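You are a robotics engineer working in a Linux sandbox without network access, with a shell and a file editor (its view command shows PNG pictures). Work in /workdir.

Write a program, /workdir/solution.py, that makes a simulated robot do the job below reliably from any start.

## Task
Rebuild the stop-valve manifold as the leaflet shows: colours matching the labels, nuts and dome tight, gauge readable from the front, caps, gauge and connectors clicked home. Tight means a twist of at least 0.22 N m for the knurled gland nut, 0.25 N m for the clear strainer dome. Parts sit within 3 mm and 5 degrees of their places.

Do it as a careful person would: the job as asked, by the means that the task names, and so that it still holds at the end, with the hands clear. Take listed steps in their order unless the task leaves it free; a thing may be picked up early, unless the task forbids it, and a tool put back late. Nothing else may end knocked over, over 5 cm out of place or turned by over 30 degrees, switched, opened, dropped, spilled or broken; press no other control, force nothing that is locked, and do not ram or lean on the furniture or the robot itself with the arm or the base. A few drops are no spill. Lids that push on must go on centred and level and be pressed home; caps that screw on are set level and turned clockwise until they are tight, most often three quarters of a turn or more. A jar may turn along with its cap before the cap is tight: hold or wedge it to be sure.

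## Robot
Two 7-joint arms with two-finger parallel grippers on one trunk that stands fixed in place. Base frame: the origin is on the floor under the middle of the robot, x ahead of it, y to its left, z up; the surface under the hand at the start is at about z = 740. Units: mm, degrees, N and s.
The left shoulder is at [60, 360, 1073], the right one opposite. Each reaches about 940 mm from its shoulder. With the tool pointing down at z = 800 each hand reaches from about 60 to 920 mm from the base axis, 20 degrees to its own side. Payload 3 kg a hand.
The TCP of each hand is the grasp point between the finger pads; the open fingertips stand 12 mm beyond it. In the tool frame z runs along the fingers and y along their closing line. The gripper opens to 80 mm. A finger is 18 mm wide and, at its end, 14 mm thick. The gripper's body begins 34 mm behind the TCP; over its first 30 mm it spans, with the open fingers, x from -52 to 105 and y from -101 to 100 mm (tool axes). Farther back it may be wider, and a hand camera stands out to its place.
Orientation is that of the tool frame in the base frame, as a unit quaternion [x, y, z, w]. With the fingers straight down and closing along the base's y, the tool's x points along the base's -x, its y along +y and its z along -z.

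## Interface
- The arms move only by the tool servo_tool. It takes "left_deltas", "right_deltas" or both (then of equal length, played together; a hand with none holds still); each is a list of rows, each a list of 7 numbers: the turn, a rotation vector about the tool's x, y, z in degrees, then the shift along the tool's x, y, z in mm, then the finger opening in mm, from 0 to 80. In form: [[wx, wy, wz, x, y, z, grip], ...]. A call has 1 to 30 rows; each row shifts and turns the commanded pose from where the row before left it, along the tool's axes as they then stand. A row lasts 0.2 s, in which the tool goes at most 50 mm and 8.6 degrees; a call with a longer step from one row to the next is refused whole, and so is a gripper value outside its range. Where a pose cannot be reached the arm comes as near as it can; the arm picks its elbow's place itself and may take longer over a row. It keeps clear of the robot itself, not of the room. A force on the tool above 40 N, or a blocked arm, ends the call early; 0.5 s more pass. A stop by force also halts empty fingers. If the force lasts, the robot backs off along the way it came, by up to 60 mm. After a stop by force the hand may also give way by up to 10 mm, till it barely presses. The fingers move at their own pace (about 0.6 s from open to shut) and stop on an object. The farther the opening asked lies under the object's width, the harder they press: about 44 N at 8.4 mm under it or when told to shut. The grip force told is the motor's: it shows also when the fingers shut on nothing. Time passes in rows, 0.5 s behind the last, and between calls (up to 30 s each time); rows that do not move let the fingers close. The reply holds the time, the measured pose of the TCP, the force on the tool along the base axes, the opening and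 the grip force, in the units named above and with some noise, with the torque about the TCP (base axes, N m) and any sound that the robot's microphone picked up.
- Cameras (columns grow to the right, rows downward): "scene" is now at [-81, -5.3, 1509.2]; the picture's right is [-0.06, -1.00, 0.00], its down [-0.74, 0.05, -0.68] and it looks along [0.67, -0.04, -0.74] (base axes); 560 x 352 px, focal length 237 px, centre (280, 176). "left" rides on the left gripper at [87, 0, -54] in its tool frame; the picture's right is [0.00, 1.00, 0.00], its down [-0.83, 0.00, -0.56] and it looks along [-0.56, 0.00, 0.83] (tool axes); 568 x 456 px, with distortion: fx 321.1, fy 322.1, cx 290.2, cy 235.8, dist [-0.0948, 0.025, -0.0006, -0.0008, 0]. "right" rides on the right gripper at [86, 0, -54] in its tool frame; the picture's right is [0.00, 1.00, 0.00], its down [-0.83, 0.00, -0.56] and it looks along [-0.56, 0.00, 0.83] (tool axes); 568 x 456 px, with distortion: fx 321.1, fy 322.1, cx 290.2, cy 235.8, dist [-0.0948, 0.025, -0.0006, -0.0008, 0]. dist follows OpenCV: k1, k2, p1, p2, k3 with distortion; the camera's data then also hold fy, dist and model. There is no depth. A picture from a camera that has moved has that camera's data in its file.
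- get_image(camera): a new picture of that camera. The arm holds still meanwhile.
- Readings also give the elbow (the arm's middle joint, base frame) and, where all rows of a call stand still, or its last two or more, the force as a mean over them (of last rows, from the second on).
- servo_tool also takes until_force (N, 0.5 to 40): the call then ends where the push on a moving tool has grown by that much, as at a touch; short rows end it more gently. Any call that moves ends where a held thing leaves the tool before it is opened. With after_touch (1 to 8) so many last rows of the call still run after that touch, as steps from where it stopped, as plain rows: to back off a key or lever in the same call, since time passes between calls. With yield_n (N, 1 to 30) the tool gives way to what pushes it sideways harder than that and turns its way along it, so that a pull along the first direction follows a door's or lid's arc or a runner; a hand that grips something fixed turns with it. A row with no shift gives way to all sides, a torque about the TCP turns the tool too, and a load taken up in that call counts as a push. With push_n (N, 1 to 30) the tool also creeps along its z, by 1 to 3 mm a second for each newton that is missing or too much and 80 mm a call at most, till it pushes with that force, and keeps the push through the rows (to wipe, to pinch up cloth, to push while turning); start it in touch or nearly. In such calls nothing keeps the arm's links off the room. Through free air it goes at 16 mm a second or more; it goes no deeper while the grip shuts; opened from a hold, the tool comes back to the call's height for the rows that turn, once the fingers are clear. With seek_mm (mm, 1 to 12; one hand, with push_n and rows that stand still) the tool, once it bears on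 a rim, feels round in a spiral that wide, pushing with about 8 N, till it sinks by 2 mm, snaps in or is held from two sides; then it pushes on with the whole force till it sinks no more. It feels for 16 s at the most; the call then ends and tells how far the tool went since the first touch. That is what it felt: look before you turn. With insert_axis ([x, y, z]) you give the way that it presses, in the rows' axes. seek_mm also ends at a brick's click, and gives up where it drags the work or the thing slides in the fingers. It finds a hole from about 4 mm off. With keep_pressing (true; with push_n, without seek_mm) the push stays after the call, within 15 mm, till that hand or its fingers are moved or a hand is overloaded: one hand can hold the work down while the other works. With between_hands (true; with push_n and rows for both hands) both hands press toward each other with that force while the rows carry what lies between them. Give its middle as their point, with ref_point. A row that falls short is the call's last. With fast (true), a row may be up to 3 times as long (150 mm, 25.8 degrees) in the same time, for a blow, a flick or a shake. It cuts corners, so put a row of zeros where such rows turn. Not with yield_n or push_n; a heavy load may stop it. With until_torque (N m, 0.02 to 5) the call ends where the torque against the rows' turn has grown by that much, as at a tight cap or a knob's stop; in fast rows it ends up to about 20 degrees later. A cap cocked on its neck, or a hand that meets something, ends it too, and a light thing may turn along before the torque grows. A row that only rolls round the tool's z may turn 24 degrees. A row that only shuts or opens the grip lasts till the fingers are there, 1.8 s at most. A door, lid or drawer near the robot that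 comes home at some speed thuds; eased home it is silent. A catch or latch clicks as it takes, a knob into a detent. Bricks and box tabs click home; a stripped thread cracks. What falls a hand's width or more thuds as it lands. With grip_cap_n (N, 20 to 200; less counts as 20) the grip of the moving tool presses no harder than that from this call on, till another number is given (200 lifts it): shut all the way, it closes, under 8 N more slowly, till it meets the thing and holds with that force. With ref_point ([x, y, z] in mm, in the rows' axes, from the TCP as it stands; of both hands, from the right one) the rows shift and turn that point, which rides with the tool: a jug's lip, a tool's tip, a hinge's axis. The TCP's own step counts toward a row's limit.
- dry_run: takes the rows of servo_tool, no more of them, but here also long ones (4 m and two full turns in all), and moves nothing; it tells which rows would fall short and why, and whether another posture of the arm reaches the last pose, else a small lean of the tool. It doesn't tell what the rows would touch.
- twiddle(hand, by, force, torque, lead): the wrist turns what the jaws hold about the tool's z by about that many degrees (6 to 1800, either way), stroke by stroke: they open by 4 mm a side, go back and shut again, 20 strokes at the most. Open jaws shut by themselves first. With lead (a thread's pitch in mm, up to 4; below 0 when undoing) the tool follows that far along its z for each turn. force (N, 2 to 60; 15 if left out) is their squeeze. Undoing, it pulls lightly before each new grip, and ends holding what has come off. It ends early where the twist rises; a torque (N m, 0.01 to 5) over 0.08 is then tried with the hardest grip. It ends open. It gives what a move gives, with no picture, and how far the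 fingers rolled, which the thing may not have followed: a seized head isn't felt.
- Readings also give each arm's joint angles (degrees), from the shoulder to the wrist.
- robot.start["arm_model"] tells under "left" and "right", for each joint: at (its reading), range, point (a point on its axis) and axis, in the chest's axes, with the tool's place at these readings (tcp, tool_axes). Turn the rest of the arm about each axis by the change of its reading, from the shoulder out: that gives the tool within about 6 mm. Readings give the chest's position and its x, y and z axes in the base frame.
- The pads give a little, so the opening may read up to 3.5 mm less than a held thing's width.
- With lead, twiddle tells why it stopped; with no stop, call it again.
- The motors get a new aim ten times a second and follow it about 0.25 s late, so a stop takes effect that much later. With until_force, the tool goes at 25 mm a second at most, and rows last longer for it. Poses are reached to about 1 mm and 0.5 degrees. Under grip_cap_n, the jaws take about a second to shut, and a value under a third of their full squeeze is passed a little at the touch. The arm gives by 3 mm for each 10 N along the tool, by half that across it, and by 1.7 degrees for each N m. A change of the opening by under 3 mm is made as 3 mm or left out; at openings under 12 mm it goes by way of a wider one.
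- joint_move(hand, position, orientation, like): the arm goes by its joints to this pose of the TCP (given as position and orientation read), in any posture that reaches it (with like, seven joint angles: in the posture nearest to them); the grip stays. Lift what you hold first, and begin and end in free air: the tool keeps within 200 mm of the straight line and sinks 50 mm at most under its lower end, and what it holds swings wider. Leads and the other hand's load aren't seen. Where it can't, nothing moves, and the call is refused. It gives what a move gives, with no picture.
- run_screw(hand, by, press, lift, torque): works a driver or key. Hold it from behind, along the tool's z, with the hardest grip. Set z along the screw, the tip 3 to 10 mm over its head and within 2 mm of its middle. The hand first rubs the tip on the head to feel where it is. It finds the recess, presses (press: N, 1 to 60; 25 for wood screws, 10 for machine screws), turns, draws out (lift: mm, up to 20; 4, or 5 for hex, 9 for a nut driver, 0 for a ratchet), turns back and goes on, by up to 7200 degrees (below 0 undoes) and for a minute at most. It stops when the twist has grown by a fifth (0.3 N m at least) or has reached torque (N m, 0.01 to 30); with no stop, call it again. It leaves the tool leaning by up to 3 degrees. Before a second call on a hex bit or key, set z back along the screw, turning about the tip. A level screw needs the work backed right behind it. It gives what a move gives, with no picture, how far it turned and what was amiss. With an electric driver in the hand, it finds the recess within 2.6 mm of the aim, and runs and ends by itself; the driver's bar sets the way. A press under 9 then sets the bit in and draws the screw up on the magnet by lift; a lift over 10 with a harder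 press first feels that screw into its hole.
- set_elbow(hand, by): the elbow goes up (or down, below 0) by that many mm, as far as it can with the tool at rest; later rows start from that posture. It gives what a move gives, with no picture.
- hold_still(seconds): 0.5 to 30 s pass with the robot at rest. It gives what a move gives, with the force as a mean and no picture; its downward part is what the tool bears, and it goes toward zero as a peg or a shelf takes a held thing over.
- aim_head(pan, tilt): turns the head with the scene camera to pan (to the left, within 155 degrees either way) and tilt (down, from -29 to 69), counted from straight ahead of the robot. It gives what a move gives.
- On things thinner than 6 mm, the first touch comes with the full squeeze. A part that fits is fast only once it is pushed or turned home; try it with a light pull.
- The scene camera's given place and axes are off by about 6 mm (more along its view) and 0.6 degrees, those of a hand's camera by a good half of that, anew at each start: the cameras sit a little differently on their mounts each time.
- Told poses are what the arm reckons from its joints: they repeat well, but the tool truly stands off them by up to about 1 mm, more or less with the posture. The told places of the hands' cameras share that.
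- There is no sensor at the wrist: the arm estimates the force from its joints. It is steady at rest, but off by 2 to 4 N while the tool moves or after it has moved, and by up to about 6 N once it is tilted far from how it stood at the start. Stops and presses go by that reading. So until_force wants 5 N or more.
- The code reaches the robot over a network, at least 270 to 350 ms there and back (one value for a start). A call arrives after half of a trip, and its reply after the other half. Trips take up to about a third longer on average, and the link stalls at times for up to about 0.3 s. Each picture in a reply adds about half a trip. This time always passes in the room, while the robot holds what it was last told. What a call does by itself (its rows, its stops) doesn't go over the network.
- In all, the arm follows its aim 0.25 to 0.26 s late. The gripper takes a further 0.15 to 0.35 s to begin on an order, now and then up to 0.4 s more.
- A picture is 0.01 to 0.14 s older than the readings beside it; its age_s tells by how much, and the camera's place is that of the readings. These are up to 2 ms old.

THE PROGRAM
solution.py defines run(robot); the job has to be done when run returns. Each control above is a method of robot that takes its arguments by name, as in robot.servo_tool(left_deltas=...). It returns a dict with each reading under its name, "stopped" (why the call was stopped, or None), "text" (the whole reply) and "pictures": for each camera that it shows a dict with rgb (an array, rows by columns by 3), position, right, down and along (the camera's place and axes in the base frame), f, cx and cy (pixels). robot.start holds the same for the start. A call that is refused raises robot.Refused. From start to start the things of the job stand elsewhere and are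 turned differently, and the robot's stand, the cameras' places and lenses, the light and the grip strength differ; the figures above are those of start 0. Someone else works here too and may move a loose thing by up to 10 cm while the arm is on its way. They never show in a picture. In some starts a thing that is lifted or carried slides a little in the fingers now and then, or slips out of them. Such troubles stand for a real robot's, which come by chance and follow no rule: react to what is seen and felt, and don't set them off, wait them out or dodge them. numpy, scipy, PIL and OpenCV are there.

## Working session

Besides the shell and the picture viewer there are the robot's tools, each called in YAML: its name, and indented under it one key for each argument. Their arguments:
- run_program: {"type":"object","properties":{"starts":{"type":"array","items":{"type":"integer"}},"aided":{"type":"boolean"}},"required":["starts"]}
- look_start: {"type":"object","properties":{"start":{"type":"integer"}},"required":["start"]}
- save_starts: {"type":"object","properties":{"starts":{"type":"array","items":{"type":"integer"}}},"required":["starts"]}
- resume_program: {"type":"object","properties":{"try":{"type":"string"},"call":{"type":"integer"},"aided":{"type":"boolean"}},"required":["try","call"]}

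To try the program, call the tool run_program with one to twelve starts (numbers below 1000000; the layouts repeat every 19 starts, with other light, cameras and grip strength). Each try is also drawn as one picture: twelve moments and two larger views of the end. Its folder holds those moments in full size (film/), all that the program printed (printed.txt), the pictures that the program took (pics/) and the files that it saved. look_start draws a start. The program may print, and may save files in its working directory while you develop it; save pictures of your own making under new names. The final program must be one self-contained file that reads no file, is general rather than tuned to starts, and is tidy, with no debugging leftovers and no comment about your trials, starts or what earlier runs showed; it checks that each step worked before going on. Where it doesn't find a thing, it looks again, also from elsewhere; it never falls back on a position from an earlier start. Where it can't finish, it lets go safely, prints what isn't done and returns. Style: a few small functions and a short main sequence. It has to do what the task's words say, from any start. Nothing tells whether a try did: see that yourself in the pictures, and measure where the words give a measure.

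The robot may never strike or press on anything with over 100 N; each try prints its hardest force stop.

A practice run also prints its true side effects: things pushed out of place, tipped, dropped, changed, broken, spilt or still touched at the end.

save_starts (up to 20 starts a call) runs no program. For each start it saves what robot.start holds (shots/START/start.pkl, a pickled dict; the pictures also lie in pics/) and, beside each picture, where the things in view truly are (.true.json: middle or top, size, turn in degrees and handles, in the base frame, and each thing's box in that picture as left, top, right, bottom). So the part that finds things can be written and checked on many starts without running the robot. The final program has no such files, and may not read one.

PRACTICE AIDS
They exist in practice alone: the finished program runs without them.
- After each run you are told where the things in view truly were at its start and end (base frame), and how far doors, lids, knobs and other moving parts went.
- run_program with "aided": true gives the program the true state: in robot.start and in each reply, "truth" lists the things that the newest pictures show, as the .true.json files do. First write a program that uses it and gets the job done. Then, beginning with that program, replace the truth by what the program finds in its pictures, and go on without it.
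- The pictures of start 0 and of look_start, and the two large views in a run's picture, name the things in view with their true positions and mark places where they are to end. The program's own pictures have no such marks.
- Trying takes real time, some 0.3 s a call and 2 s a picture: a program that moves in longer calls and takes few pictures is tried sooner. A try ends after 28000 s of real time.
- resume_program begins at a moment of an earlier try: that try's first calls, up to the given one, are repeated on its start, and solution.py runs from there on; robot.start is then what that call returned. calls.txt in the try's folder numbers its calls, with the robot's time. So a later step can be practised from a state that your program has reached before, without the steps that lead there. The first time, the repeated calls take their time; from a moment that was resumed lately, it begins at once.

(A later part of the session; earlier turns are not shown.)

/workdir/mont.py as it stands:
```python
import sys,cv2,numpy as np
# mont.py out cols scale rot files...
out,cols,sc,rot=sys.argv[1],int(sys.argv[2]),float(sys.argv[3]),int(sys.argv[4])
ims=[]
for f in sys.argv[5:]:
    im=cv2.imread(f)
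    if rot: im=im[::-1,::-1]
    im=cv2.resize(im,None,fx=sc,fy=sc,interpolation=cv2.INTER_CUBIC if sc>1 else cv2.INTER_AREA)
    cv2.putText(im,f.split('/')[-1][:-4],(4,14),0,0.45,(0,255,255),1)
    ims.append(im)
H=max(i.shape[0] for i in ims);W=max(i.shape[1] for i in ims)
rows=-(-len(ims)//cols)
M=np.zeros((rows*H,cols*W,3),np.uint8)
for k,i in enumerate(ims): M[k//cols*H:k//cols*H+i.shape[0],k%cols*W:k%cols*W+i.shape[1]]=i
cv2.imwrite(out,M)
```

```bash
cd /workdir; head -60 runs/004_start0/printed.txt | cut -c1-600; f=($(ls runs/004_start0/pics/*.png | grep -v /000_)); echo ${#f[@]}; python3 mont.py pics/a.png 3 1 1 ${f[@]:0:9};  python3 mont.py pics/b.png 3 1 1 ${f[@]:9:9}; python3 mont.py pics/c.png 3 1 1 ${f[@]:18:9}
```

```text
<class 'list'> ['Refused', '__class__', '__delattr__', '__dict__', '__dir__', '__doc__', '__eq__', '__firstlineno__', '__format__', '__ge__', '__getattr__', '__getattribute__', '__getstate__', '__gt__', '__hash__', '__init__', '__init_subclass__', '__le__', '__lt__', '__module__', '__ne__', '__new__', '__reduce__', '__reduce_ex__', '__repr__', '__setattr__', '__sizeof__', '__static_attributes__', '__str__', '__subclasshook__', '__weakref__', '_answer', '_n', 'start']
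TRUTH {'name': 'red valve cartridge', 'centre': [514.0, -95.0, 767.0], 'size': [20.0, 20.0, 54.0], 'yaw': -82.0, 'tilt': 0, 'foot_top_z': [740.0, 794.0]}
TRUTH {'name': 'black handwheel', 'centre': [500.0, -278.0, 746.0], 'size': [44.0, 44.0, 12.0], 'yaw': 137.0, 'tilt': 0, 'foot_top_z': [740.0, 752.0]}
TRUTH {'name': 'blue valve cartridge', 'centre': [854.0, 127.0, 767.0], 'size': [20.0, 20.0, 54.0], 'yaw': -119.0, 'tilt': 0, 'foot_top_z': [740.0, 794.0]}
TRUTH {'name': 'black handwheel', 'centre': [665.0, -189.0, 746.0], 'size': [44.0, 44.0, 12.0], 'yaw': -126.0, 'tilt': 0, 'foot_top_z': [740.0, 752.0]}
TRUTH {'name': 'green valve cartridge', 'centre': [468.0, -3.0, 767.0], 'size': [20.0, 20.0, 54.0], 'yaw': 99.0, 'tilt': 0, 'foot_top_z': [740.0, 794.0]}
TRUTH {'name': 'black handwheel', 'centre': [460.0, -71.0, 746.0], 'size': [44.0, 44.0, 12.0], 'yaw': -93.0, 'tilt': 0, 'foot_top_z': [740.0, 752.0]}
TRUTH {'name': 'orange sealing ring', 'centre': [818.0, -240.0, 744.0], 'size': [52.0, 52.0, 8.0], 'yaw': 17.0, 'tilt': 0, 'foot_top_z': [740.0, 748.0]}
TRUTH {'name': 'gauze strainer', 'centre': [949.0, 304.0, 768.0], 'size': [26.0, 26.0, 56.0], 'yaw': -41.0, 'tilt': 0, 'foot_top_z': [740.0, 796.0]}
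TRUTH {'name': 'knurled gland nut', 'centre': [514.0, 197.0, 747.0], 'size': [38.0, 38.0, 15.0], 'yaw': -106.0, 'tilt': 0, 'foot_top_z': [740.0, 755.0]}
TRUTH {'name': 'red index cap', 'centre': [574.0, 63.0, 747.0], 'size': [19.0, 19.0, 14.0], 'yaw': -85.0, 'tilt': 0, 'foot_top_z': [740.0, 754.0]}
TRUTH {'name': 'white hose connector', 'centre': [798.0, 48.0, 771.0], 'size': [23.0, 23.0, 49.0], 'yaw': -90.0, 'tilt': 0, 'foot_top_z': [747.0, 796.0]}
TRUTH {'name': 'knurled gland nut', 'centre': [574.0, 289.0, 747.0], 'size': [38.0, 38.0, 15.0], 'yaw': -91.0, 'tilt': 0, 'foot_top_z': [740.0, 755.0]}
TRUTH {'name': 'blue index cap', 'centre': [576.0, -41.0, 747.0], 'size': [19.0, 19.0, 14.0], 'yaw': -85.0, 'tilt': 0, 'foot_top_z': [740.0, 754.0]}
TRUTH {'name': 'white hose connector', 'centre': [798.0, -2.0, 771.0], 'size': [23.0, 23.0, 49.0], 'yaw': -90.0, 'tilt': 0, 'foot_top_z': [747.0, 796.0]}
TRUTH {'name': 'knurled gland nut', 'centre': [633.0, 290.0, 747.0], 'size': [38.0, 38.0, 15.0], 'yaw': -81.0, 'tilt': 0, 'foot_top_z': [740.0, 755.0]}
TRUTH {'name': 'green index cap', 'centre': [511.0, 74.0, 747.0], 'size': [19.0, 19.0, 14.0], 'yaw': -108.0, 'tilt': 0, 'foot_top_z': [740.0, 754.0]}
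right go [ 600. -150. 1000.] -> [ 600.1 -149.5  999.3] None
left go [ 450.  253. 1100.] -> [ 449.3  252.7 1099.8] None
left go [ 462.4   88.3 1120.4] -> [ 463.    88.1 1120.8] None
right go [ 600. -150. 1000.] -> [ 599.9 -150.4 1001.2] None
right go [ 600. -150. 1000.] -> [ 599.6 -151.2  999.9] None
right go [ 600. -150. 1000.] -> [ 599.9 -149.5 1000.1] None
right go [ 600. -150. 1000.] -> [ 599.9 -149.6 1000.1] None
right go [ 550. -400. 1100.] -> [ 550.5 -401.3 1098.2] None
left go [ 500.  200. 1050.] -> [ 499.9  200.8 1049.2] None
left go [717.2 190.  860. ] -> [717.9 187.5 860.7] None
TRUTH {'name': 'white hose connector', 'centre': [798.0, -52.0, 771.0], 'size': [23.0, 23.0, 49.0], 'yaw': -90.0, 'tilt': 0, 'foot_top_z': [747.0, 796.0]}
TRUTH {'name': 'clear strainer dome', 'centre': [795.0, 285.0, 767.0], 'size': [52.0, 52.0, 55.0], 'yaw': -46.0, 'tilt': 0, 'foot_top_z': [740.0, 795.0]}
TRUTH {'name': 'pressure gauge', 'centre': [798.0, -117.0, 768.0], 'size': [40.0, 40.0, 42.0], 'yaw': -90.0, 'tilt': 0, 'foot_top_z': [747.0, 789.0]}
TRUTH {'name': 'brass manifold', 'centre': [671.0, 38.0, 773.0], 'size': [350.0, 136.0, 66.0], 'yaw': -90.0, 'tilt': 0, 'foot_top_z': [740.0, 806.0]}
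TRUTH {'name': 'drilled block', 'centre': [798.0, 38.0, 750.0], 'size': [380.0, 50.0, 21.0], 'yaw': -90.0, 'tilt': 0, 'foot_top_z': [740.0, 761.0]}
left go [717.2 110.  860. ] -> [716.9 110.2 859.8] None
left go [717.2  30.  860. ] -> [717.9  30.2 860.9] None
left go [717.2 -90.  860. ] -> [717.  -89.8 859.9] None
left go [756.2 160.  856.7] -> [735.7  35.7 857.4] None
left go [741.2   0.  856.7] -> [733.8  35.2 857.7] None
left go [741.2 -90.  856.7] -> [733.2  34.2 857.5] None
left go [651.9 160.  864. ] -> [651.8 160.1 865. ] None
left go [636.9   0.  864. ] -> [6.370e+02 5.000e-01 8.635e+02] None
left go [600. 200. 900.] -> [600.5 199.5 898.8] None
left go [791.  300.  866.6] -> [791.5 297.9 867.8] None
left go [584.6 289.  812.6] -> [584.2 290.5 811.7] None
TRUTH {'name': 'chives marker', 'centre': [640.0, 390.0, 779.0], 'size': [36.0, 4.0, 54.0], 'yaw': -90.0, 'tilt': 0, 'foot_top_z': [752.0, 806.0]}
left go [607.3 289.  803.2] -> [608.  289.  802.3] None
TRUTH {'name': 'chives seedling', 'centre': [555.0, 407.0, 797.0], 'size': [33.0, 33.0, 90.0], 'yaw': -90.0, 'tilt': 0, 'foot_top_z': [752.0, 842.0]}
TRUTH {'name': 'parsley marker', 'centre': [710.0, 390.0, 779.0], 'size': [36.0, 4.0, 54.0], 'yaw': -90.0, 'tilt': 0, 'foot_top_z': [752.0, 806.0]}
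left go [521.6  74.  812.6] -> [522.4  74.3 812.2] None
left go [473.   -3.  845.9] -> [472.7  -3.4 847. ] None
left go [499.6  -3.  838.1] -> [499.7  -2.7 838.4] None
left go [ 450.  400. 1050.] -> [ 450.6  399.  1050.6] None
right go [ 510.6 -278.   807.6] -> [ 509.8 -278.5  807.9] None
TRUTH {'name': 'brass thumb nut', 'centre': [603.0, -297.0, 749.0], 'size': [25.0, 25.0, 19.0], 'yaw': -90.0, 'tilt': 0, 'foot_top_z': [740.0, 759.0]}
TRUTH {'name': 'brass thumb nut', 'centre': [603.0, -357.0, 749.0], 'size': [25.0, 25.0, 19.0], 'yaw': -90.0, 'tilt': 0, 'foot_top_z': [740.0, 759.0]}
right go [ 533.3 -278.   798.2] -> [ 533.1 -278.3  798.7] None
right go [ 600. -200.  950.] -> [ 600.  -199.4  950. ] None
right go [ 809.  -240.   836.6] -> [ 808.1 -241.1  837. ] None
TRUTH {'name': 'wooden hopper cover', 'centre': [838.0, -330.0, 745.0], 'size': [60.0, 60.0, 11.0], 'yaw': -90.0, 'tilt': 0, 'foot_top_z': [740.0, 751.0]}
TRUTH {'name': 'grounds drawer', 'centre': [716.0, -330.0, 759.0], 'size': [65.0, 111.0, 39.0], 'yaw': -90.0, 'tilt': 0, 'foot_top_z': [740.0, 779.0]}
right go [ 800.2 -100.   850. ] -> [ 800.7 -100.4  849.9] None
25
```

View /workdir/pics/a.png

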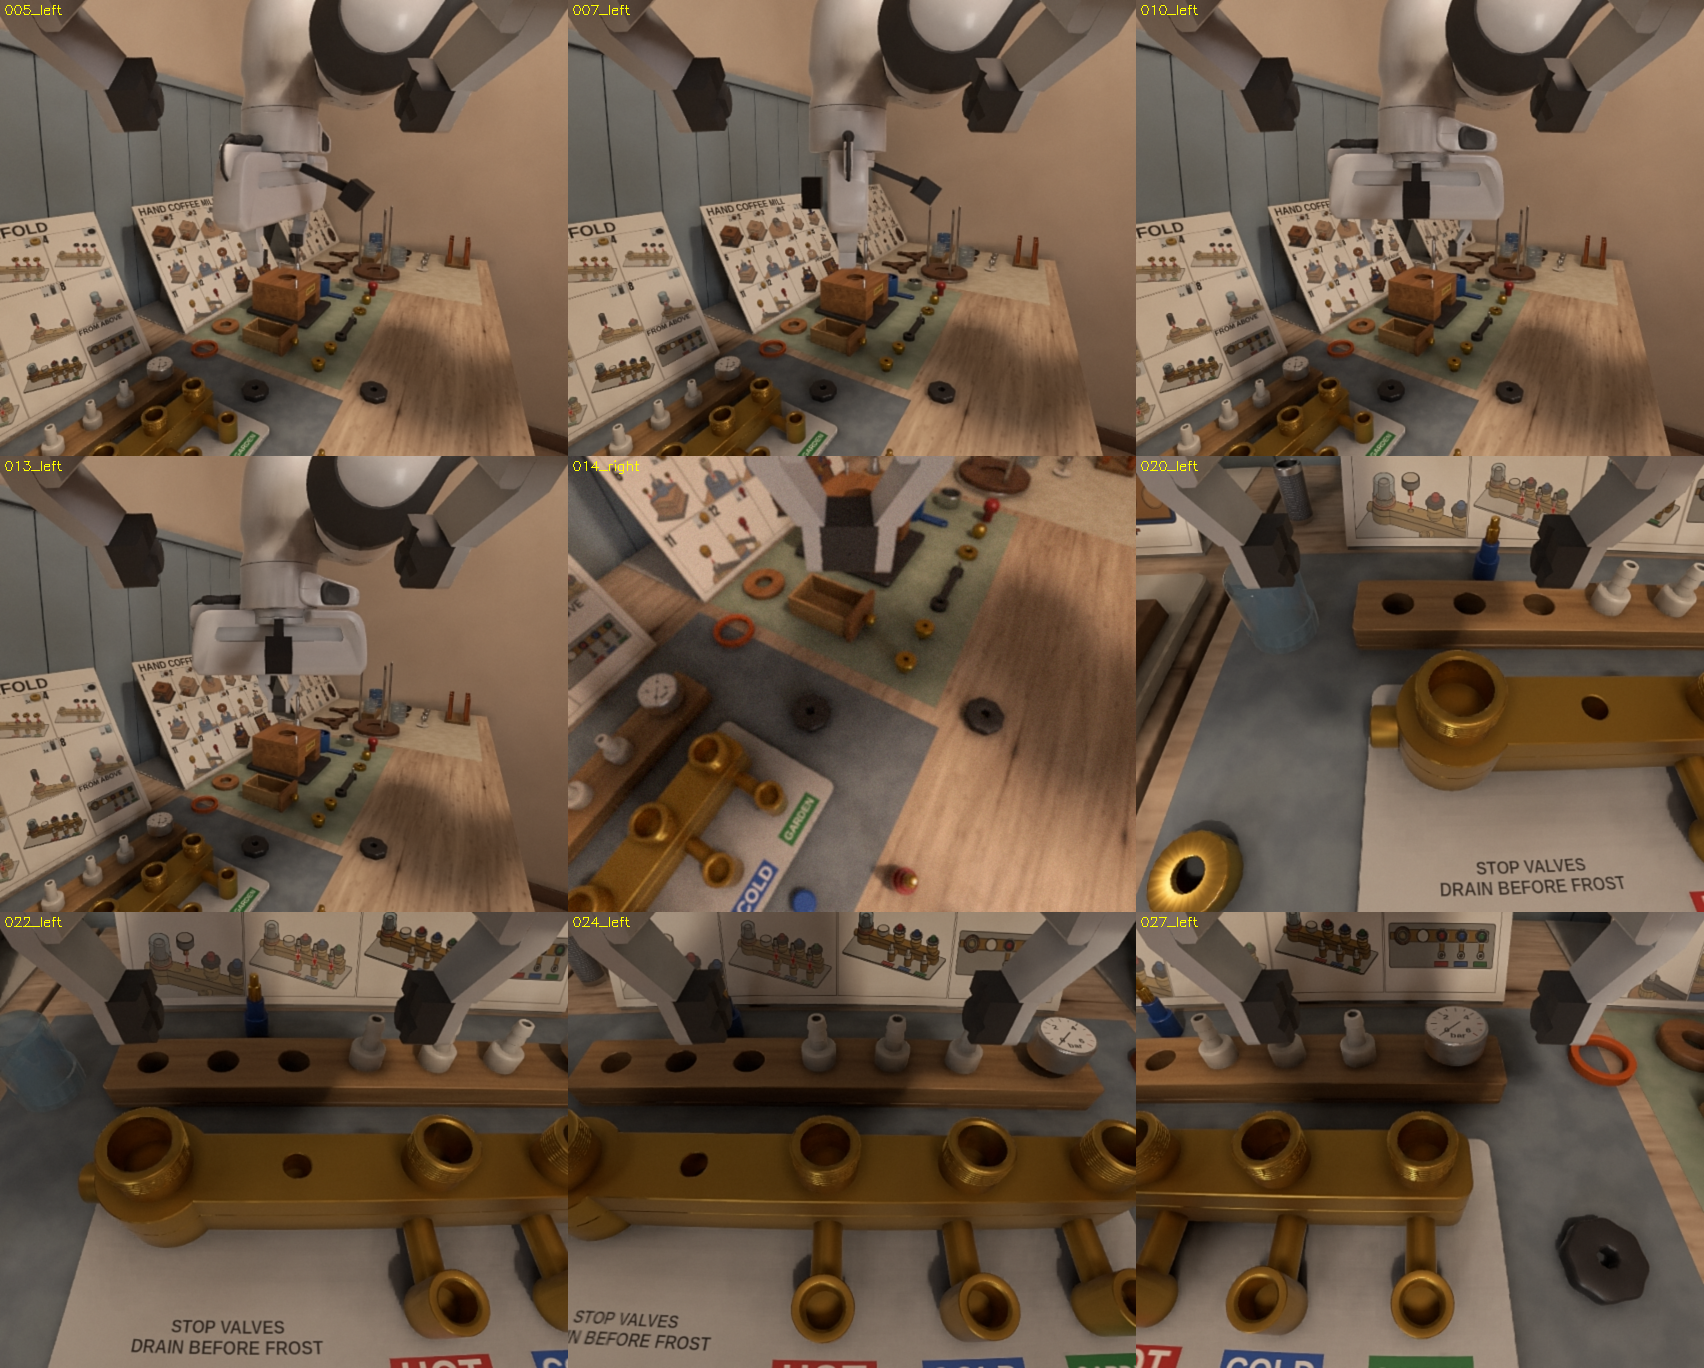

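View /workdir/pics/b.png

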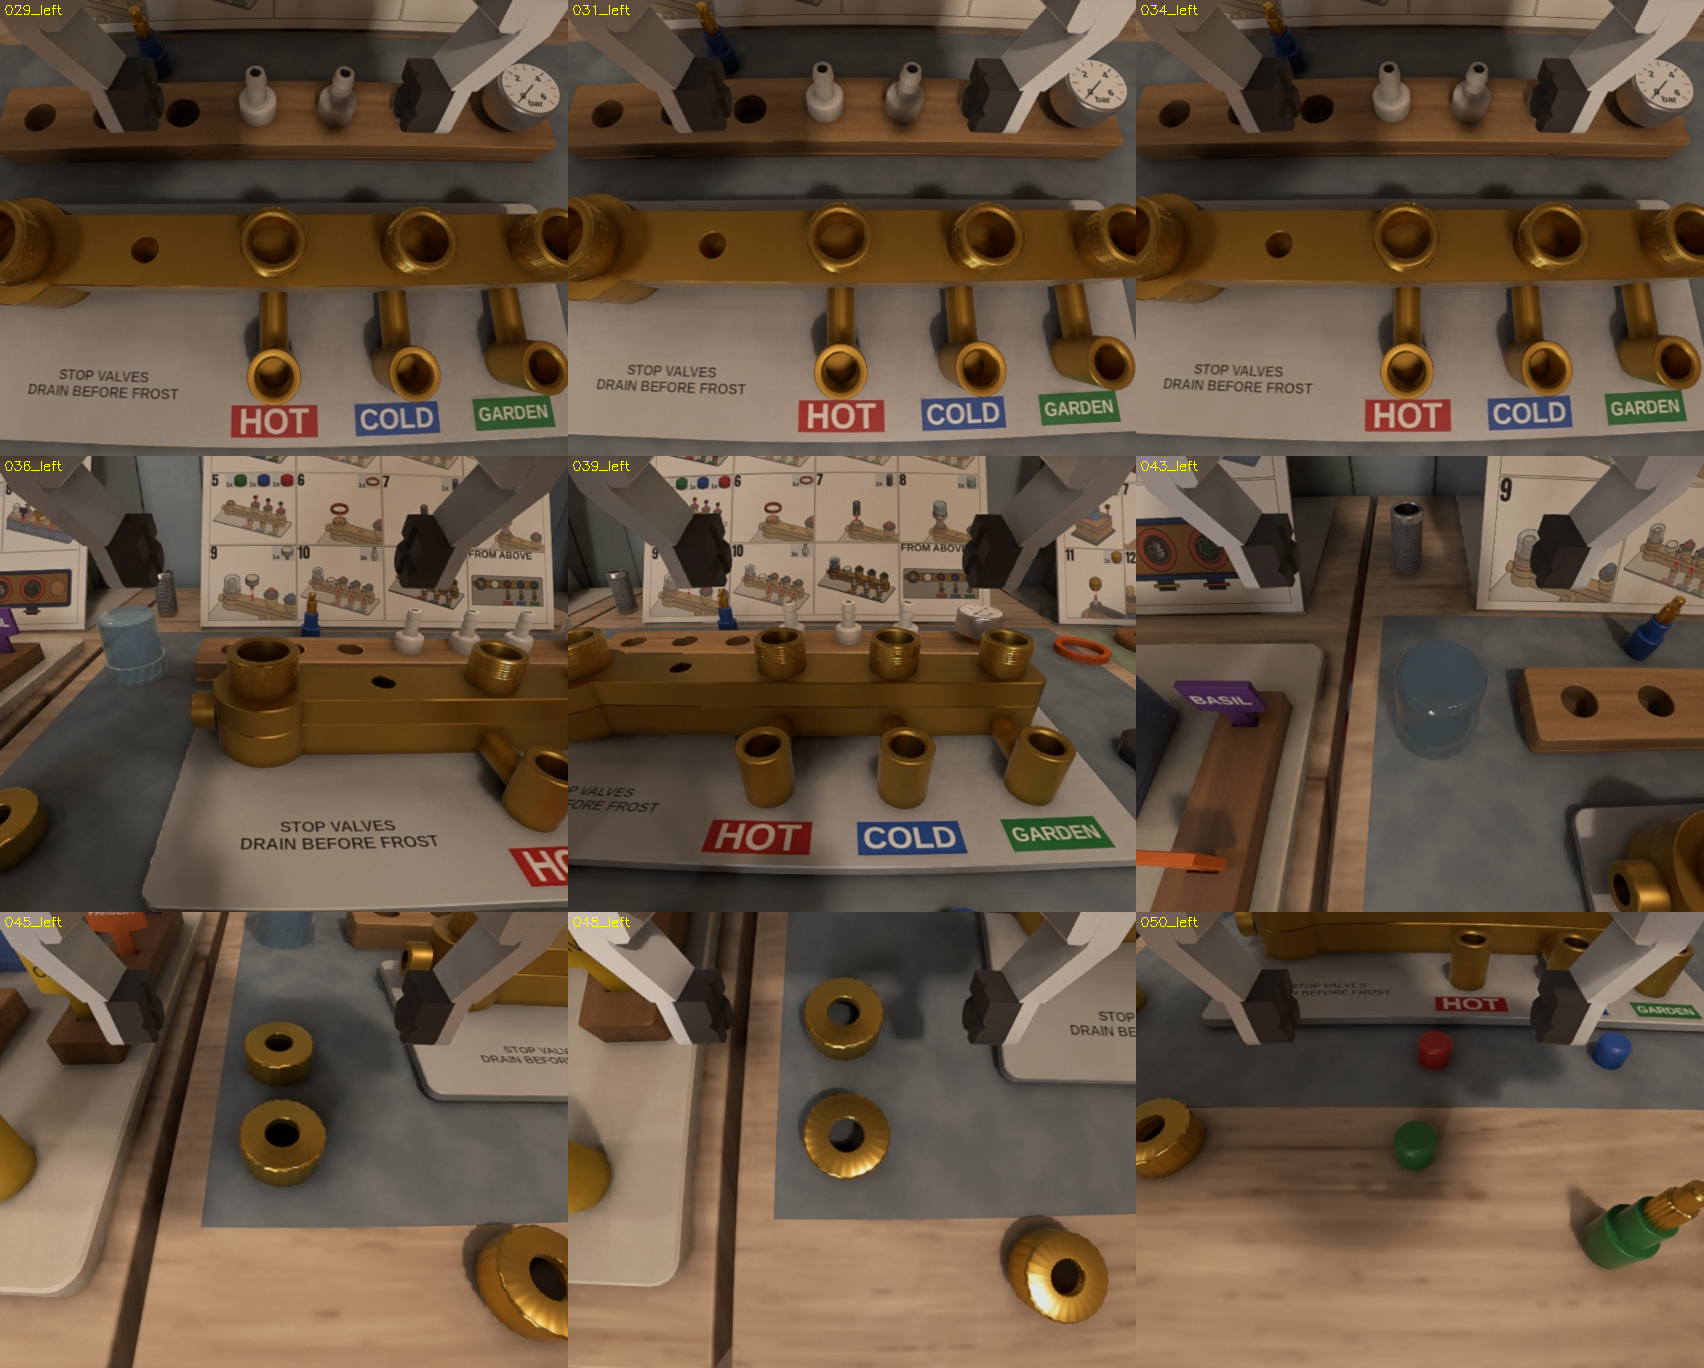

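View /workdir/pics/c.png

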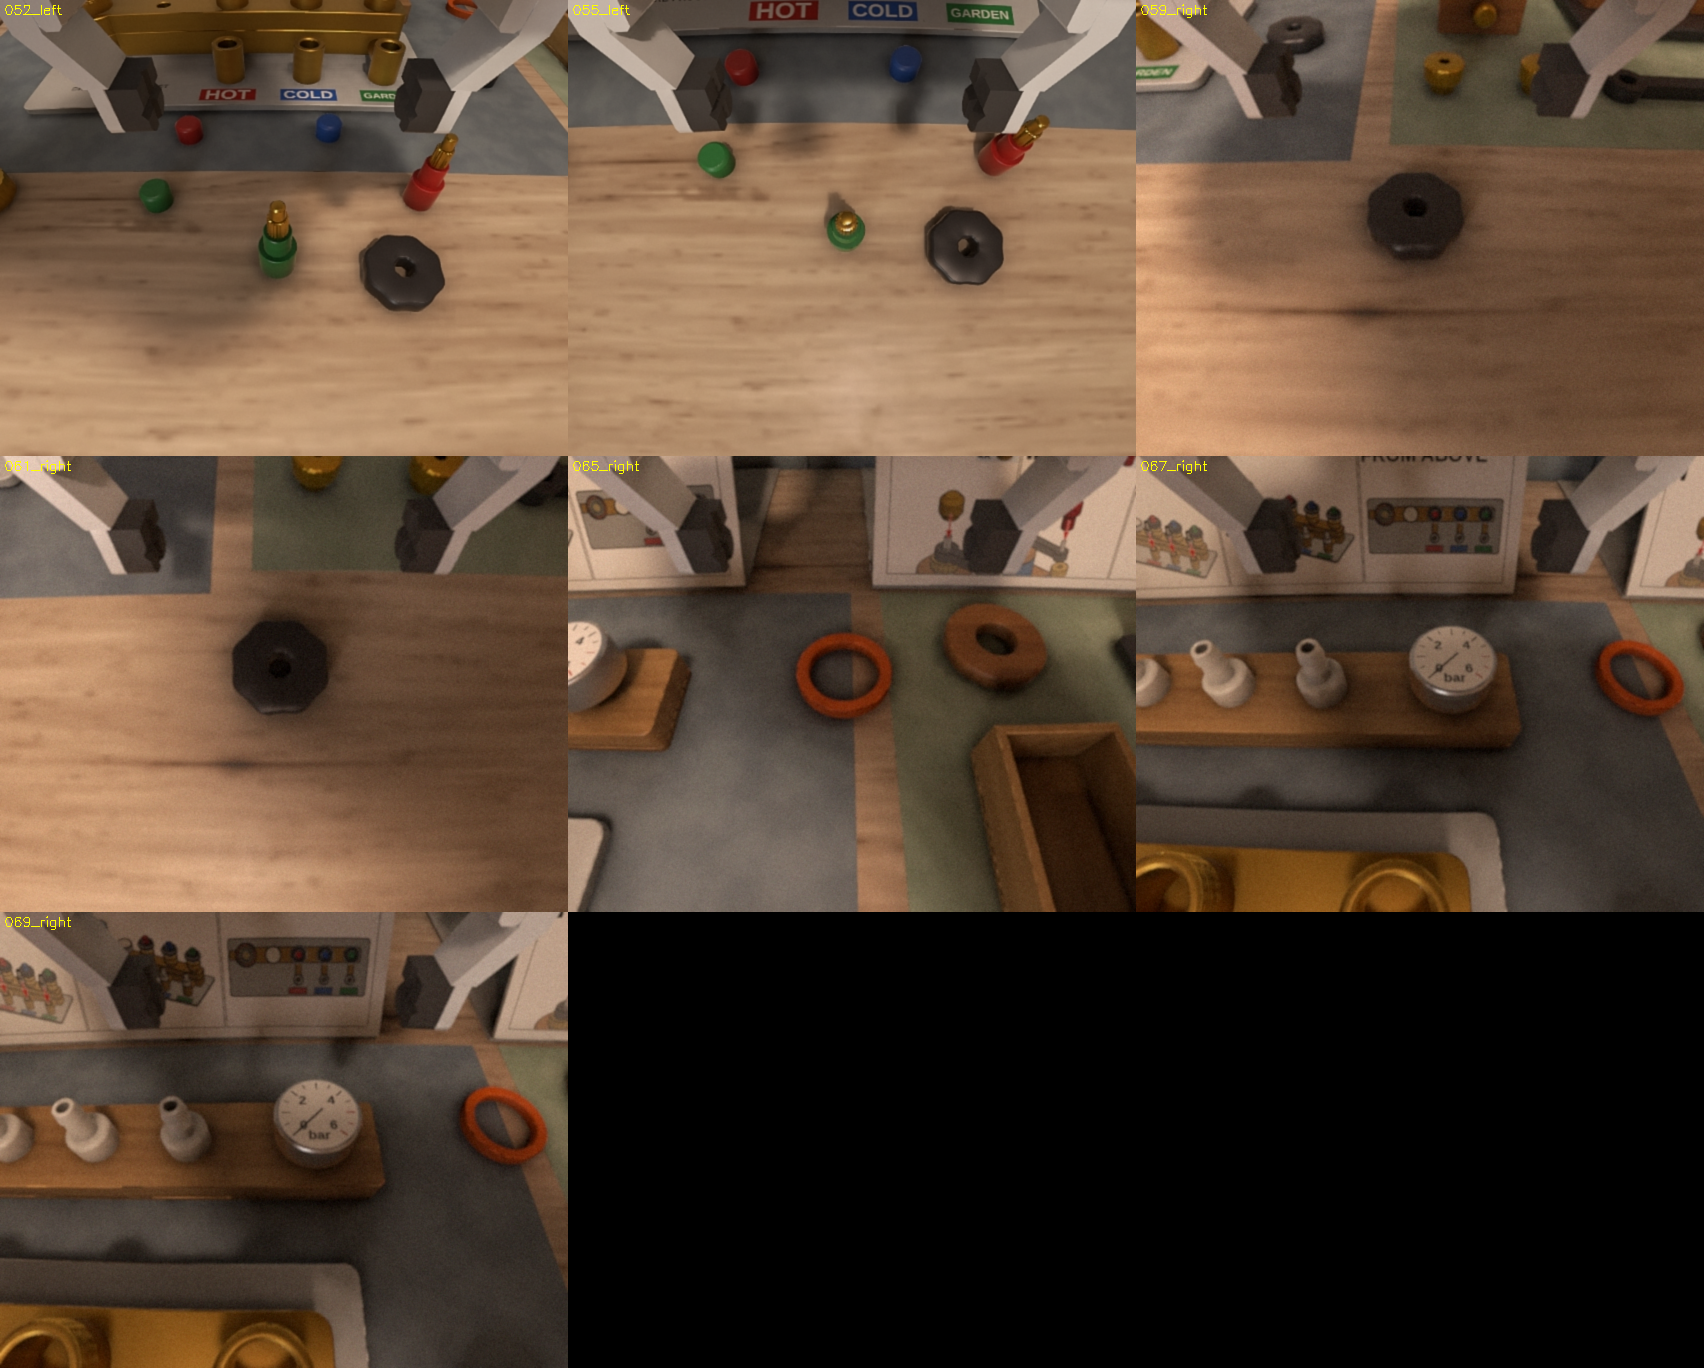

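```bash
cd /workdir; cat > crop.py <<'E'
import sys,cv2,numpy as np
# crop.py out cols size  file:cx,cy,half ...   (coordinates in the 180-degree turned picture)
out,cols,S=sys.argv[1],int(sys.argv[2]),int(sys.argv[3])
ims=[]
for a in sys.argv[4:]:
    f,b=a.split(':'); cx,cy,h=map(int,b.split(','))
    im=cv2.imread(f)[::-1,::-1]
    im=cv2.copyMakeBorder(im,300,300,300,300,0)[cy-h+300:cy+h+300,cx-h+300:cx+h+300]
    im=(255*(im/255.)**0.75).astype(np.uint8)
    im=cv2.resize(im,(S,S),interpolation=cv2.INTER_CUBIC)
    cv2.putText(im,a.split('/')[-1],(4,14),0,0.45,(0,255,255),1)
    ims.append(im)
while len(ims)%cols: ims.append(ims[0]*0)
cv2.imwrite(out,np.vstack([np.hstack(ims[i:i+cols]) for i in range(0,len(ims),cols)]))
E
P=runs/004_start0/pics; python3 crop.py pics/a.png 3 520 $P/050_left.png:505,310,65 $P/052_left.png:278,240,45 $P/052_left.png:432,172,45 $P/055_left.png:396,246,45 $P/055_left.png:278,230,30 $P/027_left.png:466,346,55 $P/052_left.png:402,272,48 $P/048_left.png:140,90,70 $P/007_left.png:290,190,100
```

```text
(no output)
```

View /workdir/pics/a.png

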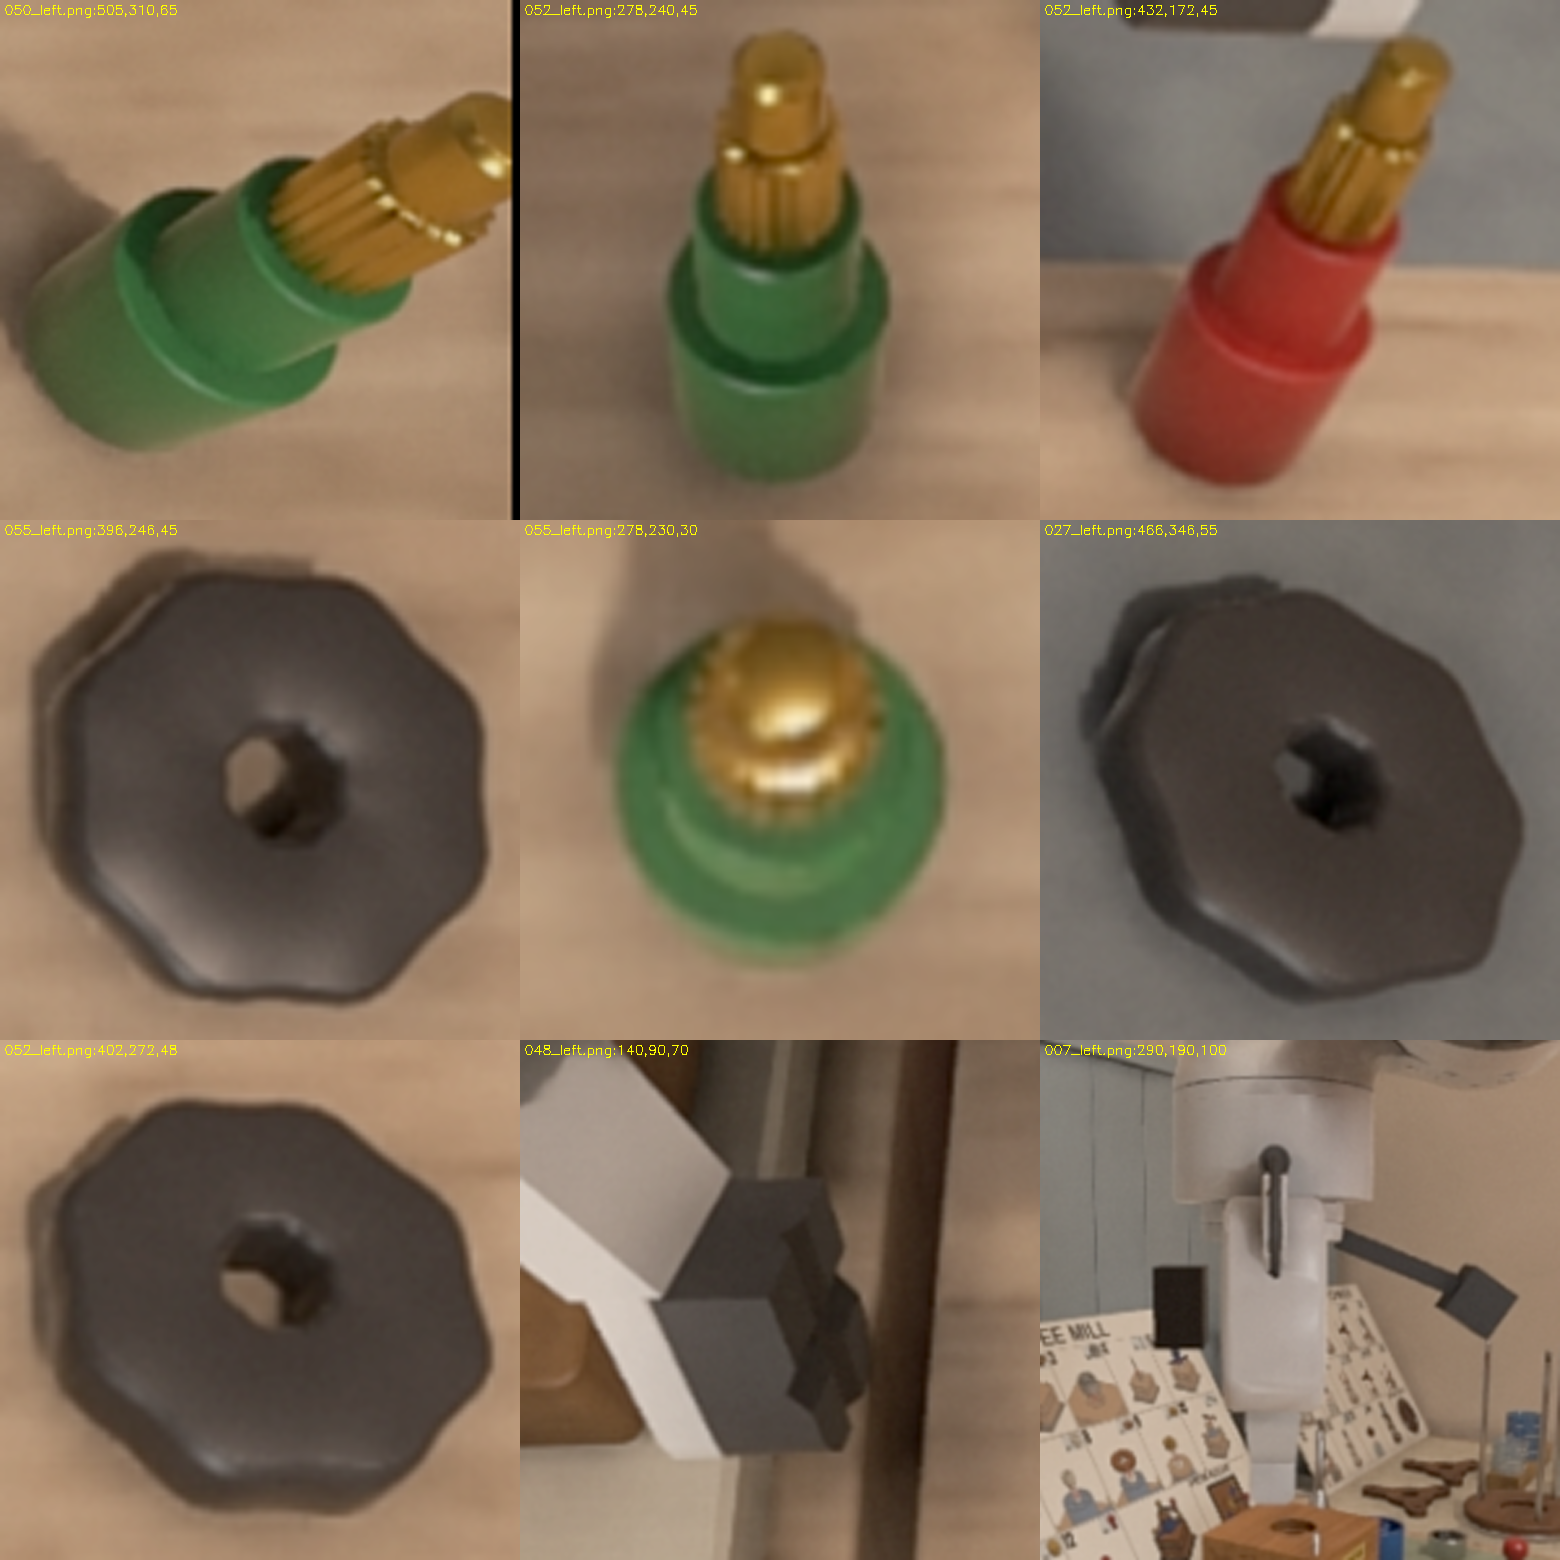

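```bash
cd /workdir; python3 -c "
import cv2,scipy,numpy;print(cv2.__version__,scipy.__version__,numpy.__version__,hasattr(cv2,'SIFT_create'))
try:
    import matplotlib;print('mpl')
except Exception as e: print(e)"; which gcc g++
cat > dev.py <<'E'
import json,glob,numpy as np,cv2
from scipy.spatial.transform import Rotation as Rot
from scipy.optimize import least_squares
def load(f):
    c=json.load(open(f[:-4]+'.json')); c['rgb']=cv2.imread(f)[:,:,::-1].copy()
    for k in('position','right','down','along','dist'):
        if k in c:c[k]=np.array(c[k],float)
    c['file']=f
    return c
def pose(c,corr=np.zeros(6)):
    R=Rot.from_matrix(np.c_[c['right'],c['down'],c['along']]).as_matrix()
    return c['position']+R@corr[:3], R@Rot.from_rotvec(corr[3:],degrees=True).as_matrix()
def K(c): return np.array([[c['f'],0,c['cx']],[0,c.get('fy',c['f']),c['cy']],[0,0,1]])
def proj(c,P,corr=np.zeros(6)):
    p,R=pose(c,corr); q=(np.asarray(P,float)-p)@R
    x,y=q[...,0]/q[...,2],q[...,1]/q[...,2]; r2=x*x+y*y
    k1,k2,p1,p2,k3=c.get('dist',np.zeros(5)); k=1+k1*r2+k2*r2*r2
    return np.stack([c['f']*(x*k+2*p1*x*y+p2*(r2+2*x*x))+c['cx'],c.get('fy',c['f'])*(y*k+p1*(r2+2*y*y)+2*p2*x*y)+c['cy']],-1)
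def rays(c,uv,corr=np.zeros(6)):
    p,R=pose(c,corr)
    n=cv2.undistortPointsIter(np.asarray(uv,float).reshape(-1,1,2),K(c),c.get('dist',np.zeros(5)),None,None,(3,30,1e-9))[:,0] if hasattr(cv2,'undistortPointsIter') else cv2.undistortPoints(np.asarray(uv,float).reshape(-1,1,2),K(c),c.get('dist',np.zeros(5)))[:,0]
    d=np.c_[n,np.ones(len(n))]@R.T
    return p,d/np.linalg.norm(d,axis=1)[:,None]
def hit(c,uv,z,corr=np.zeros(6)):
    p,d=rays(c,uv,corr); return p+d*((z-p[2])/d[:,2])[:,None]
E
cat > ba.py <<'E'
from dev import *
import sys,itertools
fs=sorted(glob.glob('runs/004_start0/pics/*_%s.png'%sys.argv[1]))+(sorted(glob.glob('runs/003_start0/pics/*_left.png'))[1:] if sys.argv[1]=='left' else [])
cs=[load(f) for f in fs]
sift=cv2.SIFT_create(contrastThreshold=0.02,enable_precise_upscale=True)
ft=[sift.detectAndCompute(cv2.cvtColor(c['rgb'],cv2.COLOR_RGB2GRAY),None) for c in cs]
def gap(p,d,q,e):
    n=np.cross(d,e); s=np.linalg.norm(n,axis=1); n/=s[:,None]
    t=np.sum(np.cross(q-p,e)*n,1)/s; u=np.sum(np.cross(q-p,d)*n,1)/s
    return (n@(q-p))/np.hypot(t,u)*321,t,u,s
M=[]
for i,j in itertools.combinations(range(len(cs)),2):
    if np.linalg.norm(cs[i]['position']-cs[j]['position'])<30: continue
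    m=[a for a,b in cv2.BFMatcher().knnMatch(ft[i][1],ft[j][1],k=2) if a.distance<.7*b.distance]
    if len(m)<10: continue
    a=np.array([ft[i][0][x.queryIdx].pt for x in m]);b=np.array([ft[j][0][x.trainIdx].pt for x in m])
    g,t,u,s=gap(*rays(cs[i],a),*rays(cs[j],b))
    ok=(abs(g)<8)&(t>80)&(u>80)&(s>.08)&(np.linalg.norm(a-b,axis=1)>3)
    if ok.sum()>12: M.append((i,j,a[ok][:60],b[ok][:60]))
print(len(M),sum(len(m[2]) for m in M))
def res(x): return np.concatenate([gap(*rays(cs[i],a,x),*rays(cs[j],b,x))[0] for i,j,a,b in M])
r=least_squares(res,np.zeros(6),loss='cauchy',f_scale=.4)
print(r.x.round(3),np.median(abs(res(np.zeros(6)))),np.median(abs(r.fun)),np.sqrt(np.diag(np.linalg.inv(r.jac.T@r.jac)))*.3)
E
python3 ba.py left; python3 ba.py right
```

```text
4.12.0 1.16.1 2.3.5 True
No module named 'matplotlib'
200 8587
[ 0.997  0.799 -3.143 -0.346 -0.027 -0.186] 0.45705149750328583 0.1404538486672466 [0.10001863 0.06345419 0.02773156 0.0041852  0.00459612 0.00203397]
3 96
[ 1.69   1.351 -9.404  0.456 -0.156  0.126] 1.4963523457115206 0.20065076926696618 [1.49025446 5.27463498 5.87953857 0.09225516 0.25612893 0.12984539]which: no gcc in (/usr/local/sbin:/usr/local/bin:/usr/sbin:/usr/bin:/sbin:/bin)
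which: no g++ in (/usr/local/sbin:/usr/local/bin:/usr/sbin:/usr/bin:/sbin:/bin)
```

```bash
cd /workdir; cat > t3.py <<'E'
from dev import *
C=np.array([0.997,0.799,-3.143,-0.346,-0.027,-0.186])
P='runs/004_start0/pics/%03d_left.png'
obs={'dome':{22:(140,236),20:(324,228),36:(262,196)},'gauge':{22:(297,254),20:(459,252),24:(125,253),36:(383,226),29:(145,250)},
'v1':{22:(442,236),24:(258,231),36:(499,199),39:(211,182),29:(272,238)},'v2':{24:(410,235),27:(131,231),39:(327,183)},'v3':{27:(291,228),39:(440,184)},
'o1':{22:(454,387),24:(253,393),39:(195,286),29:(273,376)},'o2':{24:(420,392),27:(119,385),39:(339,286)},'o3':{27:(287,389),39:(481,285)},
'h1':{22:(152,151),20:(261,148),43:(444,246)},'h3':{22:(294,149),20:(403,149),24:(181,149)},'c1':{24:(249,107),29:(255,73),22:(376,106),36:(409,163)}}
for k,o in obs.items():
    cs={n:load(P%n) for n in o}
    f=lambda X:np.concatenate([proj(cs[n],X,C)-(np.array([567,455])-o[n]) for n in o])
    r=least_squares(f,[700,0,790.]);print(k,r.x.round(1),abs(r.fun).max().round(1))
E
python3 t3.py
```

```text
dome [700.2 168.1 803.8] 3.7
gauge [699.8 100.9 785.6] 0.9
v1 [701.   38.1 802.7] 3.9
v2 [699.8 -27.5 803.1] 1.9
v3 [701.4 -95.6 803.3] 0.8
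o1 [643.1  38.3 777.2] 2.1
o2 [642.4 -27.6 778.8] 1.1
o3 [642.4 -94.6 778.9] 1.1
h1 [795.7 198.1 761.3] 0.5
h3 [796.6  97.7 760.5] 0.6
c1 [803.9  47.6 789.5] 4.2
```

```bash
cd /workdir; cat > t4.py <<'E'
from dev import *
import sys
C=np.array([0.997,0.799,-3.143,-0.346,-0.027,-0.186])
P='runs/004_start0/pics/%03d_left.png'
def unroll(c,x,y,S=8,half=32,z0=735,z1=815):
    # side elevation through the axis, facing the camera
    p,R=pose(c,C); d=np.array([x,y])-p[:2]; d/=np.linalg.norm(d); s=np.array([d[1],-d[0]])
    a=np.arange(-half,half,1/S); z=np.arange(z1,z0,-1/S)
    A,Z=np.meshgrid(a,z); uv=proj(c,np.stack([x+A*s[0],y+A*s[1],Z],-1),C).astype(np.float32)
    im=cv2.remap(c['rgb'],uv[...,0],uv[...,1],cv2.INTER_CUBIC)[:,:,::-1]
    im=(255*(im/255.)**.7).astype(np.uint8).copy()
    for zz in range(740,z1,10): cv2.line(im,(0,(z1-zz)*S),(im.shape[1],(z1-zz)*S),(255,255,0),1); cv2.putText(im,str(zz),(0,(z1-zz)*S-2),0,.4,(255,255,255))
    for aa in range(-30,31,10): cv2.line(im,((aa+half)*S,0),((aa+half)*S,im.shape[0]),(255,255,0),1)
    return im
L=[(52,468,-3),(45,574,289),(50,511,74),(36,700,168),(39,700,-28),(39,642.5,-28),(36,795,285),(43,949,304),(39,798,-2),(39,798,-117),(52,460,-71),(39,818,-240)]
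ims=[unroll(load(P%n),x,y,S=6) for n,x,y in L]
cv2.imwrite('pics/a.png',np.vstack([np.hstack(ims[i:i+4]) for i in range(0,12,4)]))
E
python3 t4.py
```

```text
(no output)
```

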